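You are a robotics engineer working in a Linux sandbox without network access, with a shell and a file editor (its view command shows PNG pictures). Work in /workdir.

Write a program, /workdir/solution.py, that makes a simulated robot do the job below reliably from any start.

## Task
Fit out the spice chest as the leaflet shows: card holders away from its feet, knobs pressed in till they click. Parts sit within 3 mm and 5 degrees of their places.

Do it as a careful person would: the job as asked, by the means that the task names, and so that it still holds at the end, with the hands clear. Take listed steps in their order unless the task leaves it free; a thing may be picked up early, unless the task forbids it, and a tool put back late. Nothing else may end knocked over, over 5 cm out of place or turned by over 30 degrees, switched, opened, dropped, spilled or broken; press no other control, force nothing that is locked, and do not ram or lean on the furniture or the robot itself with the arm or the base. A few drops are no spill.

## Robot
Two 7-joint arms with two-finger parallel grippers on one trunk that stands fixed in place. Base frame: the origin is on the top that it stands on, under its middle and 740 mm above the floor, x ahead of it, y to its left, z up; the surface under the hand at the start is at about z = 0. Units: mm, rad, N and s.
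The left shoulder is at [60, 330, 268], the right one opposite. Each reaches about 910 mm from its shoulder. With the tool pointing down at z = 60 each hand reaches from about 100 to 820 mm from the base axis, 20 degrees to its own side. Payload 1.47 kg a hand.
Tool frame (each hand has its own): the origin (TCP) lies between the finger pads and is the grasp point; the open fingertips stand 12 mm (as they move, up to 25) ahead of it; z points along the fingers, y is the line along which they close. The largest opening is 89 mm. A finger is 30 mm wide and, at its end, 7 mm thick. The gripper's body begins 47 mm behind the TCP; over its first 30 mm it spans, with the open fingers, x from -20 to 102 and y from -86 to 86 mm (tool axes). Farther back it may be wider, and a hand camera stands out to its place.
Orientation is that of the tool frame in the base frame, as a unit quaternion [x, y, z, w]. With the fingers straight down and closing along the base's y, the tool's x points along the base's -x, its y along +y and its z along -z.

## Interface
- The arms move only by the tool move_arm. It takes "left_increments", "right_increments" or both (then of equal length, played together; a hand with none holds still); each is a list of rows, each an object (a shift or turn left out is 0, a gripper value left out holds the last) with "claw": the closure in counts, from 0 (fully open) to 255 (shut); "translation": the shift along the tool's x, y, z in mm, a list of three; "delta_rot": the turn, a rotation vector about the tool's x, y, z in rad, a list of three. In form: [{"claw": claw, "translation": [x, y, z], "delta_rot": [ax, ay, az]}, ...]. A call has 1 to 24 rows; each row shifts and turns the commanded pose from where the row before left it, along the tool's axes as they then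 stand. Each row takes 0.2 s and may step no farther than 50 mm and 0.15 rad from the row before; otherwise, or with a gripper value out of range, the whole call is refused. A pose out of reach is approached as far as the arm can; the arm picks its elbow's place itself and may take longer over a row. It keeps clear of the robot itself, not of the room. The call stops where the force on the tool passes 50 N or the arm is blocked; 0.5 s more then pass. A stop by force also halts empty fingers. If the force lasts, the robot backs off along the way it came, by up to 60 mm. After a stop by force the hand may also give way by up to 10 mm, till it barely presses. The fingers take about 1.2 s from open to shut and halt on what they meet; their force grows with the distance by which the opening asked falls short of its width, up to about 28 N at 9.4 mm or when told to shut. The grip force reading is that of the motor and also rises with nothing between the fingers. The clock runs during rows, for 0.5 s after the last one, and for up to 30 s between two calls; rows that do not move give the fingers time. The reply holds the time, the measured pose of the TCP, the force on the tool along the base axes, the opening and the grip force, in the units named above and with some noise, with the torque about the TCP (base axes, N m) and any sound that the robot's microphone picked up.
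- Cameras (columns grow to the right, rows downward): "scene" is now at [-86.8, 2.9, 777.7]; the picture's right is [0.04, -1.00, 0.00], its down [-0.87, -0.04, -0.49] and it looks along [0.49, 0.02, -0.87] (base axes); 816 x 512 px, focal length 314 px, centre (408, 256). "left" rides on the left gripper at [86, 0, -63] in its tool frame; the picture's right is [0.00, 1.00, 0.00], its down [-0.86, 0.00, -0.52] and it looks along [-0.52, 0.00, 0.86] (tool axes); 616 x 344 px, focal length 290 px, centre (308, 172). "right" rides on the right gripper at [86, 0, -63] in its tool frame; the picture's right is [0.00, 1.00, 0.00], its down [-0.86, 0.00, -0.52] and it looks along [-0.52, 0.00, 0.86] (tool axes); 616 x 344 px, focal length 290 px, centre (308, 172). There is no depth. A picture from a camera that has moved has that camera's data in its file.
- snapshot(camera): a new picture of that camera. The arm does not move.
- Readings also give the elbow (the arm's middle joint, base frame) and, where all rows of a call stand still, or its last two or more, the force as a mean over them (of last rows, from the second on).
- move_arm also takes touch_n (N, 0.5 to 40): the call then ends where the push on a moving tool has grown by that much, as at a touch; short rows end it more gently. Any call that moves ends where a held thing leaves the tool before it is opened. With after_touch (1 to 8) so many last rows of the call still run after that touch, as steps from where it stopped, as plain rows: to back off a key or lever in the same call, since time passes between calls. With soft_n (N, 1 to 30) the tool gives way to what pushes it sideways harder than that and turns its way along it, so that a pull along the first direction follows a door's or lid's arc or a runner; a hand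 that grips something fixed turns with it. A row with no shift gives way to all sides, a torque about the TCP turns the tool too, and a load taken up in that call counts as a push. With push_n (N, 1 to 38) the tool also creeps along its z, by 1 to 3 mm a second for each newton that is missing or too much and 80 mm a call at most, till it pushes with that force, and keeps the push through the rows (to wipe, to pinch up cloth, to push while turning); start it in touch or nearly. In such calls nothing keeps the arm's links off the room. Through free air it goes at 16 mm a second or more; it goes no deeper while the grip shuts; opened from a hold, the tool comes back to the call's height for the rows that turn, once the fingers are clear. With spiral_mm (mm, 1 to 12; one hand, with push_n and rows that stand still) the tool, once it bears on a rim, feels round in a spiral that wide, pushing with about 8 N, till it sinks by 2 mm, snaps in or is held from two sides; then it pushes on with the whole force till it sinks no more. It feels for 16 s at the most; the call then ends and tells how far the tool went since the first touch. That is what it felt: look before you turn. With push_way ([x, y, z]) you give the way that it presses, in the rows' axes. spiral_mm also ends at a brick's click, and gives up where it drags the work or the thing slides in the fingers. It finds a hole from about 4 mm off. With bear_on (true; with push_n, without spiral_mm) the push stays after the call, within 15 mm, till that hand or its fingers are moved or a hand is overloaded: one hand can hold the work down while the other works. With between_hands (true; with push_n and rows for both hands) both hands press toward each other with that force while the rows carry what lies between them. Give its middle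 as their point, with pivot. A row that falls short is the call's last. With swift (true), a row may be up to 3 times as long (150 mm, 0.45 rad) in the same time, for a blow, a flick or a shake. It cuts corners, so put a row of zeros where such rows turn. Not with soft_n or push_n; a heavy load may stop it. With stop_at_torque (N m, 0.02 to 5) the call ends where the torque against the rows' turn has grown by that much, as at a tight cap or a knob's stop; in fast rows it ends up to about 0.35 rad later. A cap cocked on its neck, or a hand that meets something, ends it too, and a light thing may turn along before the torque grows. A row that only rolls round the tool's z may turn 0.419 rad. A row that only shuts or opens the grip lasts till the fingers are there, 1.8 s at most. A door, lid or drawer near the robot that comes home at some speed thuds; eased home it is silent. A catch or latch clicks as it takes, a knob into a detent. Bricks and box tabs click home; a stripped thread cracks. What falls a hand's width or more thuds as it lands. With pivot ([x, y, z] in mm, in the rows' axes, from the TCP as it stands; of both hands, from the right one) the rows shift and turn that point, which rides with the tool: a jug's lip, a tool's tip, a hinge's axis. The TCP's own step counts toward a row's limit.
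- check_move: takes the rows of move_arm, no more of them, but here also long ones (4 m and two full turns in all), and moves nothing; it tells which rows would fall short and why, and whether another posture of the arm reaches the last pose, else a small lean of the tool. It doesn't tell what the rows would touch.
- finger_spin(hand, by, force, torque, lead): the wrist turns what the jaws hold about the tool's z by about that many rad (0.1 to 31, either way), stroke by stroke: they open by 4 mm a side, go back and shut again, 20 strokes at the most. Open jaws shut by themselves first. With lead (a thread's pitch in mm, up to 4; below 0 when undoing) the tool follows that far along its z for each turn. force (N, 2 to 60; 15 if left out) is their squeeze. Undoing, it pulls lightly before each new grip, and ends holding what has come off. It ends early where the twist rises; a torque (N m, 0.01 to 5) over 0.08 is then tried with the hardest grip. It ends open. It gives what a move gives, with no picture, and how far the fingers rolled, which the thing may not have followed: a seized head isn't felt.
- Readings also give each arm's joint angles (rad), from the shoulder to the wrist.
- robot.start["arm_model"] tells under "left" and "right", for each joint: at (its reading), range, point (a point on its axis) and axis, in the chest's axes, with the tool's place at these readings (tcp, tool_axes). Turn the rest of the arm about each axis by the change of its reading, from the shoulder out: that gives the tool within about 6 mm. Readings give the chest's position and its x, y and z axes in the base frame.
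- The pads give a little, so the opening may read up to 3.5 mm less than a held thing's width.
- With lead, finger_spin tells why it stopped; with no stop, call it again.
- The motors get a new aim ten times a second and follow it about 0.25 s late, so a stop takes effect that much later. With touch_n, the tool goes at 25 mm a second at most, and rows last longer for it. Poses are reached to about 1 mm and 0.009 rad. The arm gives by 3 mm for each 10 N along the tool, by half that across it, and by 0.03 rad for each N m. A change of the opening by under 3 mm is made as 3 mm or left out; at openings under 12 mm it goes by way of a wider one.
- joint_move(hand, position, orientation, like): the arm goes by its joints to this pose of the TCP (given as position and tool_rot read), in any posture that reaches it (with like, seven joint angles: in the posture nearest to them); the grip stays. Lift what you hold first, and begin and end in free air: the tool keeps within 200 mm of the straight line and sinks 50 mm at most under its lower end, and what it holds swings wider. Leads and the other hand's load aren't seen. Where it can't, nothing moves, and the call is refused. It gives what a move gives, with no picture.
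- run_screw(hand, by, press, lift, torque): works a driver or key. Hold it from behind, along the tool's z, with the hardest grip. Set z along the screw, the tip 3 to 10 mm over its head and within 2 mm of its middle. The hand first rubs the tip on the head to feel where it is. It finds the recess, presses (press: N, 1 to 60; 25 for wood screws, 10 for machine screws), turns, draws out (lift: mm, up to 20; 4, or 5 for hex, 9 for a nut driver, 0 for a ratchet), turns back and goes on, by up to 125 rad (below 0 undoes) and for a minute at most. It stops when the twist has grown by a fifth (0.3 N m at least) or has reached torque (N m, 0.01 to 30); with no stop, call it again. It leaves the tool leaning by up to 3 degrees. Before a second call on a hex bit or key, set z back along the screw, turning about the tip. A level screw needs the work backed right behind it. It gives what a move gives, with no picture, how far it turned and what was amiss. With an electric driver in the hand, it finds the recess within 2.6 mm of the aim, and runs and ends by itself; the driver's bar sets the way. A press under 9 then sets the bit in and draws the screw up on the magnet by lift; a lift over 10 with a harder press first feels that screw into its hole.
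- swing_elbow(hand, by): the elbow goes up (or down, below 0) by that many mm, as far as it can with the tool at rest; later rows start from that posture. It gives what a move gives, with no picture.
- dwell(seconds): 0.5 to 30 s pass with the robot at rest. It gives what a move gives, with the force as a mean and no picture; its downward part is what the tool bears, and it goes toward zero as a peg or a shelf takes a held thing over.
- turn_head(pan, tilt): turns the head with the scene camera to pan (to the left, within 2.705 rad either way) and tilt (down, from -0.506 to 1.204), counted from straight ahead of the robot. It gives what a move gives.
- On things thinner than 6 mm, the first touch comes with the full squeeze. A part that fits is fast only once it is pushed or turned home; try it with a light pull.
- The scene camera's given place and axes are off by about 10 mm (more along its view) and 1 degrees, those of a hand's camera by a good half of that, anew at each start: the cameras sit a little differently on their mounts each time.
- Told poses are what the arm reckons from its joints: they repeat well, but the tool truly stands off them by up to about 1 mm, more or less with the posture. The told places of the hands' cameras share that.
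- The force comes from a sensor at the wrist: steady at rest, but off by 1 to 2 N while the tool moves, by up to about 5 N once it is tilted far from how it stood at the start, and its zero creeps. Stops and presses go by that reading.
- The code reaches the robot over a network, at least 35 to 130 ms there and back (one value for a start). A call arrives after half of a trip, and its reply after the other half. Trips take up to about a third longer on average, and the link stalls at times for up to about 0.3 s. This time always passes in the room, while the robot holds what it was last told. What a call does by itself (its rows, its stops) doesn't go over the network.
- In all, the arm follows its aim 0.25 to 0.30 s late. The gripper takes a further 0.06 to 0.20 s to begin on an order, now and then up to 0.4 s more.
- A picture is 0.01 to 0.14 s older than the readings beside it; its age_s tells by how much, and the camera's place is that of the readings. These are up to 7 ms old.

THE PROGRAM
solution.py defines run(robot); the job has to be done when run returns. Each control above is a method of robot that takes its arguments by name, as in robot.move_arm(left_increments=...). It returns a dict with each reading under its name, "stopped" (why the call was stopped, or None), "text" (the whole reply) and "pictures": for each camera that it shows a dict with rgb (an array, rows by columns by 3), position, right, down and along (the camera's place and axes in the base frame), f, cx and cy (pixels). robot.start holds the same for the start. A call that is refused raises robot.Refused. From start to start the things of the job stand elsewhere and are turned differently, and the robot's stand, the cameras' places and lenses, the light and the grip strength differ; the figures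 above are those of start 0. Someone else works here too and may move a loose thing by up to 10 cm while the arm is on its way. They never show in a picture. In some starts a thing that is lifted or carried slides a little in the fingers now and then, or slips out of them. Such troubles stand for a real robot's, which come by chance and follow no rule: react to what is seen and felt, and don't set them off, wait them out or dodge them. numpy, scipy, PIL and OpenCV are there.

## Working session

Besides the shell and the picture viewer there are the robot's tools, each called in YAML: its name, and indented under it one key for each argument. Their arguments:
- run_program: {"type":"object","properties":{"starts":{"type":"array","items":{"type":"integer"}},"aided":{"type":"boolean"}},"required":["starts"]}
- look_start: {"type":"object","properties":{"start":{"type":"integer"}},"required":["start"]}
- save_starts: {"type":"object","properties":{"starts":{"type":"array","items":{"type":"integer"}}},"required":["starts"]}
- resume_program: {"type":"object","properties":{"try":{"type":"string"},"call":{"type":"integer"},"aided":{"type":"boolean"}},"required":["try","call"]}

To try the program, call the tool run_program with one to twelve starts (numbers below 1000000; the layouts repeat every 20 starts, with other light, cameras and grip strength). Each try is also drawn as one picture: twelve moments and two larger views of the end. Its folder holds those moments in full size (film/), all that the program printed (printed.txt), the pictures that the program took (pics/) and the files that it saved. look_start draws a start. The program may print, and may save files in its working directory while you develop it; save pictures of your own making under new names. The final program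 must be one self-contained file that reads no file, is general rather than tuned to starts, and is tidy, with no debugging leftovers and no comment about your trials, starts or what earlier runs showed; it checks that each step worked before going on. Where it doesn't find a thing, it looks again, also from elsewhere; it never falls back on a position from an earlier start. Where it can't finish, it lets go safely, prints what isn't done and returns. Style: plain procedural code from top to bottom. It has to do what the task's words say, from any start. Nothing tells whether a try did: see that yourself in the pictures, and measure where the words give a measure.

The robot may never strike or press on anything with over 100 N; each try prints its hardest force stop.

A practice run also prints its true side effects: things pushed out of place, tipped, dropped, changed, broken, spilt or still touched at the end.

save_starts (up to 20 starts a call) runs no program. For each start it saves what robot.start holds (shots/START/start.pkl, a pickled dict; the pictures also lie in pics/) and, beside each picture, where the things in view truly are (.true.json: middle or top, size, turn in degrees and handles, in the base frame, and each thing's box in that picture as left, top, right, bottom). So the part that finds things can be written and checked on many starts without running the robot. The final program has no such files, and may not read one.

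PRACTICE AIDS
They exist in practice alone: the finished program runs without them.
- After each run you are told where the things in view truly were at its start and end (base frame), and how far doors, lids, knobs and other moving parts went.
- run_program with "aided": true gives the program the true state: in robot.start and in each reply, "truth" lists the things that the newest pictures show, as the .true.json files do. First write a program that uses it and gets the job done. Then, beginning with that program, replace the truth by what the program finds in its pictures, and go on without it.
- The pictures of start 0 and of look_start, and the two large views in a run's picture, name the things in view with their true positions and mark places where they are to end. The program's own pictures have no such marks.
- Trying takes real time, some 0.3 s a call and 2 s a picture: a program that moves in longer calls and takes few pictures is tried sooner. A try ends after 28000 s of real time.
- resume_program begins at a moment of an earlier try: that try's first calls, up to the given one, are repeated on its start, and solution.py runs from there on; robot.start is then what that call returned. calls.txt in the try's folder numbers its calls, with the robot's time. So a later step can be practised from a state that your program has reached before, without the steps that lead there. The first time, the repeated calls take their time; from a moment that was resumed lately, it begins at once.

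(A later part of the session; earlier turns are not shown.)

```bash
cd /workdir; wc -l src/*.py; ls dev; ls runs | tail -20
```

```text
   221 src/1_base.py
   162 src/2_world.py
   228 src/3_motion.py
   378 src/4_vision.py
   459 src/5_finding.py
   454 src/6_handling.py
   111 src/7_job.py
  2013 total
base0.py
build.py
c1.py
debug.py
dims.py
dry.py
ed.py
f1.py
fx.py
fx2.py
leaf.pkl
lg.sh
m1.py
m2.pkl
m2.py
m3.py
m4.py
m5.py
mc.py
mont.py
off.py
pecks.py
r1.py
r2.py
r3.py
r4.py
r5.py
r6.py
t1.py
t2.py
t3.py
t4.py
t5.py
t6.py
t7.py
t8.py
t9.py
v.py
v2.py
vis0.py
which.txt
x0.py
x1.py
x2.py
x3.py
x4.py
x5.py
x6.py
035_start40
036_start41
037_start44
038_start48
039_start49
040_start50
041_start52
042_start55
043_start200
043_start201
043_start203
043_start204
043_start205
043_start206
043_start208
043_start209
043_start210
043_start212
043_start216
043_start218
```

```bash
cd /workdir; cat src/1_base.py src/2_world.py
```

```text
"""Fits out the spice chest: long divider, short dividers, deep drawers, shallow drawers, knobs.

Poses are 4 x 4 matrices in mm. Every part is measured by fitting its model to pictures: where it
lies, again in the fingers, and once more in its place.
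"""
import contextlib
import functools
import itertools

import cv2
import numpy as np
from scipy.optimize import least_squares
from scipy.sparse.csgraph import dijkstra
from scipy.spatial.transform import Rotation

HANDS = ("left", "right")
OTHER = {"left": "right", "right": "left"}
PARKED = np.array([0.0, -0.8, 0.0, 1.5, 0.0, 2.1, 0.0])
OPEN = 88.7
UP = np.array([0.0, 0.0, 1.0])


class Trouble(Exception):
    """A step did not work out."""


# ---------------------------------------------------------------- poses

def shift(x=0.0, y=0.0, z=0.0):
    T = np.eye(4)
    T[:3, 3] = x, y, z
    return T


def twist(step):
    """The pose for three shifts and a rotation vector."""
    T = shift(*step[:3])
    T[:3, :3] = Rotation.from_rotvec(step[3:]).as_matrix()
    return T


def turn(axis, degrees):
    T = np.eye(4)
    i, j = {"x": (1, 2), "y": (2, 0), "z": (0, 1)}[axis]
    T[i, i] = T[j, j] = np.cos(np.radians(degrees))
    T[j, i] = np.sin(np.radians(degrees))
    T[i, j] = -T[j, i]
    return T


def inv(T):
    return np.linalg.inv(T)


def apply(T, points):
    return np.asarray(points, float) @ np.swapaxes(T[..., :3, :3], -1, -2) + (
        T[:3, 3] if T.ndim == 2 else T[..., None, :3, 3])


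def unit(v):
    v = np.asarray(v, float)
    return v / np.maximum(np.linalg.norm(v, axis=-1, keepdims=True), 1e-9)


def rotation_vector(T):
    return Rotation.from_matrix(T[..., :3, :3]).as_rotvec()


def heading(T):
    return np.degrees(np.arctan2(T[1, 0], T[0, 0]))


def apart(A, B):
    """The distance in mm and the angle in degrees between two poses."""
    return np.linalg.norm(A[:3, 3] - B[:3, 3]), np.degrees(np.linalg.norm(rotation_vector(inv(A) @ B)))


def frame_of(origin, axes):
    T = shift(*origin)
    T[:3, :3] = Rotation.from_matrix(np.transpose(axes)).as_matrix()
    return T


def frame_along(origin, z):
    """A pose at origin whose z axis is z."""
    x = unit(np.cross(np.eye(3)[np.argmin(np.abs(z))], z))
    return frame_of(origin, [x, np.cross(unit(z), x), unit(z)])


def raised(T, height):
    return shift(z=height) @ T


def backed(tools, distance):
    """Tool poses drawn back upward, as steeply as they can without the fingers moving sideways."""
    tools = np.array(tools)
    tools[..., :3, 3] += distance * unit(UP - tools[..., :3, 1] * tools[..., 2:3, 1])
    return tools


DOWN = turn("x", 180)


# ---------------------------------------------------------------- the arms

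def arm_chain(model, trunk):
    """The fixed transforms between an arm's joints, from the robot's own description."""
    frames = [trunk @ frame_along(p, a) for p, a in zip(model["point"], model["axis"])]
    frames.append(trunk @ frame_of(model["tcp"], model["tool_axes"]))
    links = [frames[0]] + [inv(a) @ b for a, b in zip(frames, frames[1:])]
    return {"links": links, "at": np.array(model["at"]), "range": np.array(model["range"]),
            "side": np.sign(frames[0][2, 2]), "shoulder": frames[1][:3, 3]}


def forward(arm, q):
    """Tool poses, joint points and joint axes for rows of joint angles."""
    q = np.reshape(q, (-1, 7)) - arm["at"]
    T = np.tile(arm["links"][0], (len(q), 1, 1))
    points, axes = np.empty((2, len(q), 7, 3))
    for i in range(7):
        points[:, i], axes[:, i] = T[:, :3, 3], T[:, :3, 2]
        c, s = np.cos(q[:, i, None]), np.sin(q[:, i, None])
        T[:, :, 0], T[:, :, 1] = c * T[:, :, 0] + s * T[:, :, 1], c * T[:, :, 1] - s * T[:, :, 0]
        T = T @ arm["links"][i + 1]
    return T, points, axes


def inverse(arm, goals, seeds, swivel=1.0, steps=30):
    """Joint angles near the seeds that reach the goals, and which of them do so clear of the limits."""
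    q = np.array(seeds, float)
    low, high = arm["range"][:, 0] + 0.1, arm["range"][:, 1] - 0.1
    low[3] = 0.62
    ease = np.array([1, 1, swivel, 1, 1, 1, 1.0])
    todo = np.arange(len(q))
    for _ in range(steps):
        T, points, axes = forward(arm, q[todo])
        error = np.hstack([(goals[todo, :3, 3] - T[:, :3, 3]) / 300,
                           rotation_vector(goals[todo, :3, :3] @ T[:, :3, :3].transpose(0, 2, 1))])
        off = np.abs(error).max(1) > 5e-4
        todo = todo[off]
        if not len(todo):
            break
        J = np.concatenate([np.cross(axes[off], T[off, None, :3, 3] - points[off]) / 300, axes[off]], 2) * ease[:, None]
        step = ease * (J @ np.linalg.solve(J.transpose(0, 2, 1) @ J + 1e-3 * np.eye(6), error[off, :, None]))[..., 0]
        q[todo] += step * np.minimum(1, 0.5 / np.abs(step[:, :6]).max(1, keepdims=True).clip(1e-9))
        q[:, :6] = np.clip(q[:, :6], low[:6], high[:6])
    good = np.ones(len(q), bool)
    good[todo] = False
    if swivel < 1:
        q[:, 6] = (q[:, 6] + np.pi) % (2 * np.pi) - np.pi
    return q, good & (q[:, 6] > low[6]) & (q[:, 6] < high[6])


def postures(arm, goals, swivel):
    """Elbow-up postures for the goals, with the upper arm rolled by about swivel."""
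    wrist = goals[:, :3, 3] - 240 * goals[:, :3, 2] - arm["shoulder"]
    seeds = np.tile([0.0, 0.2, swivel, 1.8, 0.0, 1.3, 0.0], (len(goals), 1))
    seeds[:, 0] = arm["side"] * np.arctan2(wrist[:, 1], wrist[:, 0]) - 0.8 * swivel
    T = forward(arm, seeds)[0]
    local = T[:, :3, :3].transpose(0, 2, 1) @ goals[:, :3, :3]
    seeds[:, 6] = arm["side"] * np.arctan2(local[:, 1, 0] - local[:, 0, 1], local[:, 0, 0] + local[:, 1, 1])
    return inverse(arm, goals, seeds, swivel=0.05)


# Balls that cover an arm: joint point, (axis, distance along it) twice, radius.
ARM_BALLS = [(1, 1, 0, 2, 0, 50), (1, 1, 40, 2, 0, 50), (1, 1, 78, 2, 0, 52), (1, 1, 78, 2, 50, 52),
             (1, 1, 78, 2, 100, 52), (1, 1, 40, 2, 105, 50), (1, 1, 0, 2, 120, 48), (1, 1, 0, 2, 170, 47),
             (1, 1, 0, 2, 215, 47), (1, 1, 20, 2, 260, 50), (3, 3, 25, 2, 0, 47), (3, 3, -25, 2, 0, 45),
             (3, 3, -72, 2, 0, 45), (4, 3, -72, 4, -300, 45), (4, 3, -30, 4, -270, 47), (4, 3, 0, 4, -255, 45),
             (4, 3, 0, 4, -210, 44), (4, 3, 0, 4, -165, 44), (4, 5, -35, 4, -115, 40), (4, 5, -62, 4, -60, 38),
             (5, 5, -55, 6, 0, 42), (5, 5, -5, 6, 0, 46), (6, 5, 0, 6, -105, 48), (6, 5, 0, 6, -55, 46),
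             (6, 5, 0, 6, -5, 44)]


def arm_balls(arm, q):
    """Tool poses and the balls (x, y, z, radius) round the arm's links."""
    T, points, axes = forward(arm, q)
    axes = axes * arm["side"]
    balls = np.empty((len(T), len(ARM_BALLS), 4))
    for k, (joint, a, along_a, b, along_b, radius) in enumerate(ARM_BALLS):
        balls[:, k, :3] = points[:, joint] + along_a * axes[:, a] + along_b * axes[:, b]
        balls[:, k, 3] = radius
    return T, balls


def tip_reach(width):
    """How far the fingertips stand ahead of the TCP: they swing on 55 mm links."""
    return np.sqrt(55.0 ** 2 - (width / 2 - 8.9) ** 2) - 30.0


def hand_balls(width):
    """The balls round the gripper at an opening, in tool axes."""
    tip, half = tip_reach(width), width / 2
    balls = []
    for s in (-1, 1):
        balls += [(x, s * (half + 3.5), tip - z, 3.5) for x in (-12.5, -6, 0, 6, 12.5) for z in (3.5, 10)]
        balls += [(x, s * (half + 6.5), tip - z, 7) for x in (-10, 0, 10) for z in (19, 29, 39)]
        balls += [(x, s * (half + 10), tip - 50, 11) for x in (-8, 8)]
        balls += [(0, s * (half + 24), tip - 62, 13), (0, s * (half + 35), tip - 76, 14)]
        balls += [(x, s * y, -57, 13) for x in (-16, 16) for y in (14, 40)]
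        balls += [(0, s * 22, z, 37) for z in (-85, -120)]
    balls += [(-46, 0, -95, 22), (-46, 0, -115, 22), (0, 0, -150, 42), (94, 0, -79, 22), (72, 0, -96, 12),
              (52, 0, -110, 12)]
    return np.array(balls, float)


def carried(T, balls):
    """Balls given in tool axes, at tool poses T."""
    radii = np.broadcast_to(balls[:, 3:], (len(T), len(balls), 1))
    return np.concatenate([apply(T, balls[:, :3]), radii], 2)


def own_gap(arm, q, balls):
    """The gap between balls that ride on the tool and the same arm's column, shoulder and upper arm."""
    gap, folded = np.full(len(q), 60.0), q[:, 3] > 1.9
    if folded.any():
        T, links = arm_balls(arm, q[folded])
        column = links[:, :1] - [(0, 0, depth, 0) for depth in (45, 90, 135)]
        one, other = carried(T, balls)[:, :, None], np.hstack([column, links[:, :10]])[:, None]
        gap[folded] = (np.linalg.norm(one[..., :3] - other[..., :3], axis=3) - one[..., 3] - other[..., 3]).min((1, 2))
    return gap


# ---------------------------------------------------------------- the things

RIM = 80.0
HEIGHT = 74.0
COLUMNS = (-60.0, 0.0, 60.0)
ROWS = {"deep drawer": -23.0, "shallow drawer": 37.0}
DEPTHS = {"deep drawer": 61.0, "shallow drawer": 45.0}
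HOLE = -4.0   # where a drawer's knob goes, from the middle of its front toward the card holder
DIVIDERS = ("long divider", "short divider")
DRAWERS = tuple(ROWS)
# The knob's outline from its tip to its crown: height above the shoulder it seats on, and radius.
KNOB = np.array([(-8, 0), (-8, 2.3), (-6.2, 3.8), (0, 3.8), (0, 7), (1.7, 7), (3.8, 5), (6.8, 5), (9.8, 9.5),
                 (18.3, 9.5), (21, 5.5), (22, 0)], float)
KNOB_HEAD = 14.0
RACK_SLOTS = (-65.0, 0.0, 65.0)
BLOCK_HOLES = [(x, y, 18.0) for x in (-42, 0, 42) for y in (-21, 21)]


def drawer_boxes(depth):
    y = depth / 2
    return [(-26.5, 26.5, -y, y, -10, 0, "red"), (-26.25, 26.25, 0.25 - y, y - 2.5, -HEIGHT, -10, "wood")]


def chest_boxes():
    boxes = [(-98, 98, -65, 71, 0, 6), (-98, 98, -65, -57.5, 0, RIM), (-98, 98, 63.5, 71, 0, RIM),
             (-98, -90.5, -65, 71, 0, RIM), (90.5, 98, -65, 71, 0, RIM)]
    for x0, x1 in ((-91, -33.5), (-26.5, 26.5), (33.5, 91)):
        boxes += [(x0, x1, -58, -54, 0, RIM), (x0, x1, 60, 64, 0, RIM)]
    for y0, y1 in ((-58, 7.5), (14.5, 64)):
        boxes += [(-91, -87, y0, y1, 0, RIM), (87, 91, y0, y1, 0, RIM)]
    boxes.append((-104, 104, 70.9, 79, 0, 83))
    return [box + ("dark",) for box in boxes]


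# Each thing as boxes (x from, to, y from, to, z from, to, colour). The origin of a divider or a drawer is the
# middle of its top. The chest's y runs away from its feet, a drawer's y toward its card holder.
SHAPES = {
    "chest": chest_boxes(),
    "long divider": [(-90, 90, -2.8, 2.8, -HEIGHT, -37, "wood")] + [
        (x0, x1, -2.8, 2.8, -38, 0, "wood") for x0, x1 in ((-90, -33.4), (-26.6, 26.6), (33.4, 90))],
    "short divider": [(-60, 60, -2.8, 2.8, -37, 0, "wood")] + [
        (x0, x1, -2.8, 2.8, -HEIGHT, -36, "wood") for x0, x1 in ((-60, 4.6), (11.4, 60))],
    "deep drawer": drawer_boxes(DEPTHS["deep drawer"]),
    "shallow drawer": drawer_boxes(DEPTHS["shallow drawer"]),
    "knob": [(-7.5, 7.5, -7.5, 7.5, 0, 21, "brown"), (-3, 3, -3, 3, -7, 0, "brown")],
    "rack": [(-99, 99, -85, 85, 0, 6, "wood")],
    "full rack": [(-99, 99, -85, 85, 0, 6, "wood")] + [(-60, 60, y - 3, y + 3, 5, RIM, "wood") for y in RACK_SLOTS],
    "block": [(-65, 65, -42, 42, 0, 18, "wood")],
    "leaflet": [(-210, 210, 0, 297, -3, 0, "white")],
    "back board": [(-730, 730, 0, 18, 0, 405, "wood")],
    "clutter": [(-55, 55, -55, 55, 0, 100, "other")],
}
BORES = {"block": [(*hole, 4.5) for hole in BLOCK_HOLES], **{kind: [(0, HOLE, 0, 4.1)] for kind in DRAWERS}}
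# What else belongs to a thing: the chest's feet and cleats, the rack's posts, the leaflet's prop.
BULK = {
    "chest": [(-83, -58, -79, -65, 0, 78), (58, 83, -79, -65, 0, 78),
              (-116, -98, -42, 42, 0, 22), (98, 116, -42, 42, 0, 22), (-42, 42, -83, -65, 0, 22), (-42, 42, 79, 97, 0, 22)],
    "rack": [(x - 12, x + 12, y + s - 5, y + s + 5, 0, 26) for x in (-43, 43) for y in RACK_SLOTS for s in (-9, 9)],
    "leaflet": [(-222, 222, 0, 310, -170, 0)],
    "back board": [(-2000, 2000, -12, 18, 0, 430)],
}

COUNTS = {"long divider": 1, "short divider": 2, "deep drawer": 3, "shallow drawer": 3, "knob": 6}
MIDDLE = {kind: (0, 0, KNOB_HEAD if kind == "knob" else -HEIGHT / 2) for kind in COUNTS}
# The ways in which a part may lie, the handiest first.
RESTS = {kind: [np.eye(4), turn("x", 90), turn("x", -90), turn("y", 90), turn("y", -90), turn("x", 180)] for kind in COUNTS}
RESTS["knob"] = [turn("y", 76), turn("y", 180), turn("y", 146)]

S = {}        # the robot, its latest readings, its arms and what is known about its cameras
THINGS = []   # each with its kind and pose; a held one also with its hand and its pose in that hand


def new_thing(kind, pose):
    THINGS.append({"kind": kind, "pose": pose, "home": pose, "hand": None, "score": 1.0, "sure": False, "fails": 0,
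                   "tried": [], "fell": False, "done": False})
    return THINGS[-1]


def forget(*things):
    THINGS[:] = [thing for thing in THINGS if not any(thing is one for one in things)]


def of_kind(*kinds):
    return [thing for thing in THINGS if thing["kind"] in kinds]


def loose(*kinds):
    return [thing for thing in of_kind(*kinds) if not thing["done"]]


def family(kind):
    """The kinds that look alike."""
    return DRAWERS if kind in DRAWERS else (kind,)


def middle_of(thing):
    return apply(thing["pose"], MIDDLE[thing["kind"]])


def lowest(kind, pose):
    """The height of a part's lowest point."""
    if kind == "knob":
        return (pose[2, 3] + KNOB[:, 0] * pose[2, 2] - KNOB[:, 1] * np.hypot(*pose[2, :2])).min()
    return min(apply(pose, list(itertools.product(box[0:2], box[2:4], box[4:6])))[:, 2].min() for box in SHAPES[kind])


def resting(kind, tipped):
    """The pose of a part that lies so tipped on the bench, with its middle over the origin."""
    pose = tipped @ inv(shift(*MIDDLE[kind]))
    return raised(pose, -lowest(kind, pose))


def solid(pose, box, radius=0.0):
    """A box with rounded edges: the way into its axes, half its size, and the radius."""
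    low, high = np.array(box[0:6:2], float), np.array(box[1:6:2], float)
    return inv(pose @ shift(*(low + high) / 2)), (high - low) / 2, radius


def solids_of(kind, pose):
    return [solid(pose, box) for box in SHAPES[kind] + BULK.get(kind, [])]


def robot_balls(hand, q):
    """A few balls round an arm and its hand."""
    T, balls = arm_balls(S["arms"][hand], q)
    gripper = np.array([(0, -45, -15, 35), (0, 45, -15, 35), (0, 0, -85, 70), (0, 0, -150, 45), (90, 0, -80, 30.0)])
    return np.vstack([balls[0], carried(T, gripper)[0]])


def obstacles(hand, without=None, other=PARKED):
    """All that this hand's arm must not touch, the bench first, with the other arm in the given posture."""
    solids = [solid(np.eye(4), (-3000, 3000, -3000, 3000, -500, 0)), solid(np.eye(4), (-150, 25, -15, 15, 0, 800), 20)]
    solids += [solid(shift(*arm["shoulder"][:2]), (0, 0, 0, 0, 0, 110), 68) for arm in S["arms"].values()]
    for thing in THINGS:
        if thing is not without and thing["hand"] != hand:
            solids += solids_of(thing["kind"], thing["pose"])
    return solids + [solid(shift(*ball[:3]), (0,) * 6, ball[3] + 15) for ball in robot_balls(OTHER[hand], other)]


def clearance(balls, solids, enough=60.0):
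    """For each row of balls, the smallest gap to the solids, up to enough."""
    gap = np.full(len(balls), float(enough))
    middle = balls[..., :3].mean(1)
    extent = (np.linalg.norm(balls[..., :3] - middle[:, None], axis=2) + balls[..., 3]).max(1)
    for into, half, radius in solids:
        rough = np.linalg.norm(np.maximum(np.abs(apply(into, middle)) - half, 0), axis=1) - radius - extent
        near = np.flatnonzero(rough < gap)
        if len(near):
            outside = np.maximum(np.abs(apply(into, balls[near, :, :3])) - half, 0)
            gap[near] = np.minimum(gap[near], (np.linalg.norm(outside, axis=2) - radius - balls[near, :, 3]).min(1))
    return gap


def part_balls(kind, pose):
    """Small balls spread through a part."""
    balls = []
    for box in SHAPES[kind]:
        steps = [np.linspace(a + 2.9, b - 2.9, int((b - a) / 22) + 2) for a, b in zip(box[0:6:2], box[1:6:2])]
        balls += itertools.product(*steps, [2.9])
    return carried(pose[None], np.array(balls))[0]
```

```bash
cd /workdir; cat src/3_motion.py
```

```text
# ---------------------------------------------------------------- moving

def order(control, **arguments):
    """Calls a control and keeps its readings."""
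    reply = getattr(S["robot"], control)(**arguments)
    S["reply"] = reply
    S["clicks"] += any(word in str(reply.get("heard")) for word in ("snap", "click"))
    for thing in THINGS:
        if thing["hand"]:
            thing["pose"] = tool(thing["hand"]) @ thing["held"]
    if reply["stopped"] and "as was asked" not in reply["stopped"]: log("   STOP:", reply["stopped"][:130]) #D
    return reply


def tool(hand):
    T = shift(*S["reply"][hand + "_position"])
    T[:3, :3] = Rotation.from_quat(S["reply"][hand + "_tool_rot"]).as_matrix()
    return T


def joints(hand):
    return np.array(S["reply"][hand + "_joint angles"])


def opening(hand):
    return S["reply"][hand + "_grip_width"]


def force(hand):
    return np.array(S["reply"].get(hand + "_mean force", S["reply"][hand + "_contact_force"]))


def load_of(hand):
    return next((thing for thing in THINGS if thing["hand"] == hand), None)


def lose(thing, how):
    thing.update(hand=None, fell=True)
    forget(thing)
    raise Trouble(f"the {thing['kind']} {how}")


def check_load(hand):
    thing = load_of(hand)
    if thing and ("left the tool" in (S["reply"]["stopped"] or "") or opening(hand) < 2):
        lose(thing, "slipped out of the fingers")


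def between(A, B, pace=45.0):
    """Poses on the straight way from A to B, each no more than one row from the last."""
    spin = rotation_vector(inv(A) @ B)
    count = int(max(apart(A, B)[0] / pace, np.linalg.norm(spin) / 0.14)) + 1
    way = []
    for share in np.arange(1, count + 1) / count:
        way.append(A @ twist(np.r_[0, 0, 0, spin * share]))
        way[-1][:3, 3] = A[:3, 3] + (B - A)[:3, 3] * share
    return way


def glide(hand, *poses, pace=30.0, rest=0, **options):
    """Moves the tool straight through the poses. Gives the reason why it stopped short, if it did."""
    way = [S["aim"][hand]]
    for pose in poses:
        way += between(way[-1], pose, pace)
    steps = [inv(a) @ b for a, b in zip(way, way[1:])] + [np.eye(4)] * rest
    rows = [{"translation": step[:3, 3].tolist(), "delta_rot": rotation_vector(step).tolist()} for step in steps]
    for first in range(0, len(rows), 24):
        stopped = order("move_arm", **{hand + "_increments": rows[first:first + 24]}, **options)["stopped"]
        S["aim"][hand] = tool(hand) if stopped or "soft_n" in options else way[-1]
        check_load(hand)
        if stopped:
            return stopped
    return None


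def set_fingers(hand, width):
    claw = int(np.clip(round((OPEN - width) / 0.349), 0, 255))
    order("move_arm", **{hand + "_increments": [{"claw": claw}]})


def posture_costs(hand, q, good, solids):
    """What speaks against each posture: things near the arm, joint limits, a stretched or folded arm, a straight wrist."""
    arm, costs = S["arms"][hand], np.full(len(q), np.inf)
    if good.any():
        q = q[good]
        gripper = hand_balls(OPEN)
        gap = np.minimum(clearance(arm_balls(arm, q)[1][:, 1:], solids), own_gap(arm, q, gripper[gripper[:, 3] > 5]))
        spare = np.minimum(q - arm["range"][:, 0], arm["range"][:, 1] - q).min(1)
        excess = np.array([0.4 - spare, 0.95 - q[:, 3], q[:, 3] - 2.7, 0.45 - np.abs(q[:, 5])])
        costs[good] = np.where(gap > 12, 2 * (1 - gap / 60) ** 2, np.inf) + [6, 4, 6, 6] @ excess.clip(0)
    return costs


def reach(hand, goals, solids):
    """The best posture for each tool pose and its cost, which is infinite where there is none."""
    best, costs = np.zeros((len(goals), 7)), np.full(len(goals), np.inf)
    for swivel in (0.0, 0.5, -0.5, 1.0, -1.0):
        todo = np.flatnonzero(costs > abs(swivel) + 0.3)
        if len(todo):
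            q, good = postures(S["arms"][hand], goals[todo], swivel)
            cost = abs(swivel) + posture_costs(hand, q, good, solids)
            better = cost < costs[todo]
            best[todo[better]], costs[todo[better]] = q[better], cost[better]
    return best, costs


def route(hand, goal, attempt):
    """Postures that lead to the goal posture with the arm, the hand and its load clear of everything.

    Each attempt after the first takes another detour.
    """
    arm, solids, start = S["arms"][hand], obstacles(hand, other=joints(OTHER[hand])), joints(hand)
    balls, load = hand_balls(opening(hand)), load_of(hand)
    if load:
        balls = np.vstack([balls, part_balls(load["kind"], load["held"])])

    def bodies(q):
        T, links = arm_balls(arm, q)
        return links, carried(T, balls)

    def fitting(q, margin):
        """Which postures keep the margin. Near an end of the way that has less, it is enough to draw off."""
        good = own_gap(arm, q, balls) > least
        for body, end, room in zip(bodies(q), ends, rooms):
            moved = np.linalg.norm(body[:, None, :, :3] - end[..., :3], axis=3)
            body[..., 3] += np.minimum((room[:, None] + 0.1 * moved).min(1), margin)
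            good &= clearance(body, solids, 1) > 0
        return good

    @functools.cache
    def free(a, b):
        q = np.linspace(nodes[a], nodes[b], int(np.abs((nodes[b] - nodes[a]) * sway).max() / 0.03) + 4)
        return fitting(q[2::7], margin).all() and fitting(q, margin).all()

    ends, sway = bodies(np.array([start, goal])), np.array([1, 1, 1, 1, 0.5, 0.5, 0.3])
    rooms = [clearance(end, solids, 23) - 3 for end in ends]
    least = min(own_gap(arm, np.array([start, goal]), balls).min() - 3, 20)
    chance = np.random.default_rng(attempt)
    for margin, count in ((30, 0), (30, 150), (12, 400)):
        shares = np.repeat(chance.uniform(-0.3, 1.3, (count, 3)).clip(0, 1), (1, 3, 3), axis=1)
        vias = start + (goal - start) * shares + chance.normal(0, sway, (count, 7)) * chance.choice([0.12, 0.3, 0.6], (count, 1))
        vias = vias[((vias > arm["range"][:, 0] + 0.12) & (vias < arm["range"][:, 1] - 0.12)).all(1) & (vias[:, 3] > 0.7)]
        vias = vias[(forward(arm, vias)[0][:, 2, 2] < -0.2) & fitting(vias, margin + 5)]
        nodes = np.vstack([start, goal, vias])
        lengths = np.linalg.norm(nodes[:, None] - nodes, axis=2) + 0.5
        if attempt > 1:
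            lengths[0, 1] = lengths[1, 0] = np.inf
        free.cache_clear()
        for _ in range(2 * count + 1):
            after, way = dijkstra(lengths, indices=1, return_predecessors=True)[1], [0]
            while after[way[-1]] >= 0:
                way.append(after[way[-1]])
            blocked = next((step for step in zip(way, way[1:]) if not free(*step)), None)
            if not blocked:
                break
            lengths[blocked] = lengths[blocked[::-1]] = np.inf
        if not blocked and way[-1] == 1:
            return nodes[way]
    raise Trouble("no free way for the arm")


def legs(arm, a, b):
    """Splits a swing until the tool keeps close to the straight line in each piece."""
    path = forward(arm, np.linspace(a, b, 9))[0][:, :3, 3]
    bow = path - np.linspace(path[0], path[-1], 9)
    if np.abs(b - a)[:6].max() < 1.2 and abs(b - a)[6] < 2.8 and np.abs(bow).max() < 80 and bow[:, 2].min() > -25:
        return [b]
    return legs(arm, a, (a + b) / 2) + legs(arm, (a + b) / 2, b)


def in_posture(hand, q, slack=30):
    """Whether every link of the arm is about where these joint angles put it."""
    wanted, found = arm_balls(S["arms"][hand], [q, joints(hand)])[1]
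    return np.linalg.norm(wanted - found, axis=1).max() < slack and abs(joints(hand) - q)[4:].max() < 0.5


def swing(hand, q, pose):
    """One move by the joints. Tells whether the robot took it."""
    try:
        stopped = order("joint_move", hand=hand, position=pose[:3, 3].tolist(), like=q.tolist(),
                        orientation=Rotation.from_matrix(pose[:3, :3]).as_quat().tolist())["stopped"]
    except S["robot"].Refused:
        log("   refused", joints(hand), q) #D
        return False
    S["aim"][hand] = tool(hand) if stopped else pose
    check_load(hand)
    if stopped:
        raise Trouble(f"the {hand} arm met something")
    return True


def travel(hand, goal, pose=None):
    """Swings the arm to a posture; pose is the exact tool pose that it stands for."""
    arm = S["arms"][hand]
    for attempt in range(5):
        way = route(hand, goal, attempt)
        stops = [q for a, b in zip(way, way[1:]) for q in legs(arm, a, b)]
        for q in stops:
            last = q is stops[-1]
            if not swing(hand, q, pose if last and pose is not None else forward(arm, q)[0][0]):
                break
            if not in_posture(hand, q, 60 if last else 30):
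                log("   posture off", joints(hand) - q, q) #D
                break
        else:
            return
    raise Trouble(f"the {hand} arm cannot swing there")


def go(hand, pose):
    """Brings the tool to a pose by a free way, with the other arm parked."""
    q, cost = reach(hand, pose[None], obstacles(hand))
    if not np.isfinite(cost[0]):
        raise Trouble("out of reach")
    park(OTHER[hand])
    travel(hand, q[0], pose)


def park(hand):
    """Takes an arm out of the way. If it cannot swing from where it is, it first feels its way up and forward."""
    if not in_posture(hand, PARKED):
        try:
            travel(hand, PARKED)
        except Trouble:
            glide(hand, shift(40, 0, 90) @ tool(hand), pace=5, touch_n=8)
            travel(hand, PARKED)
```

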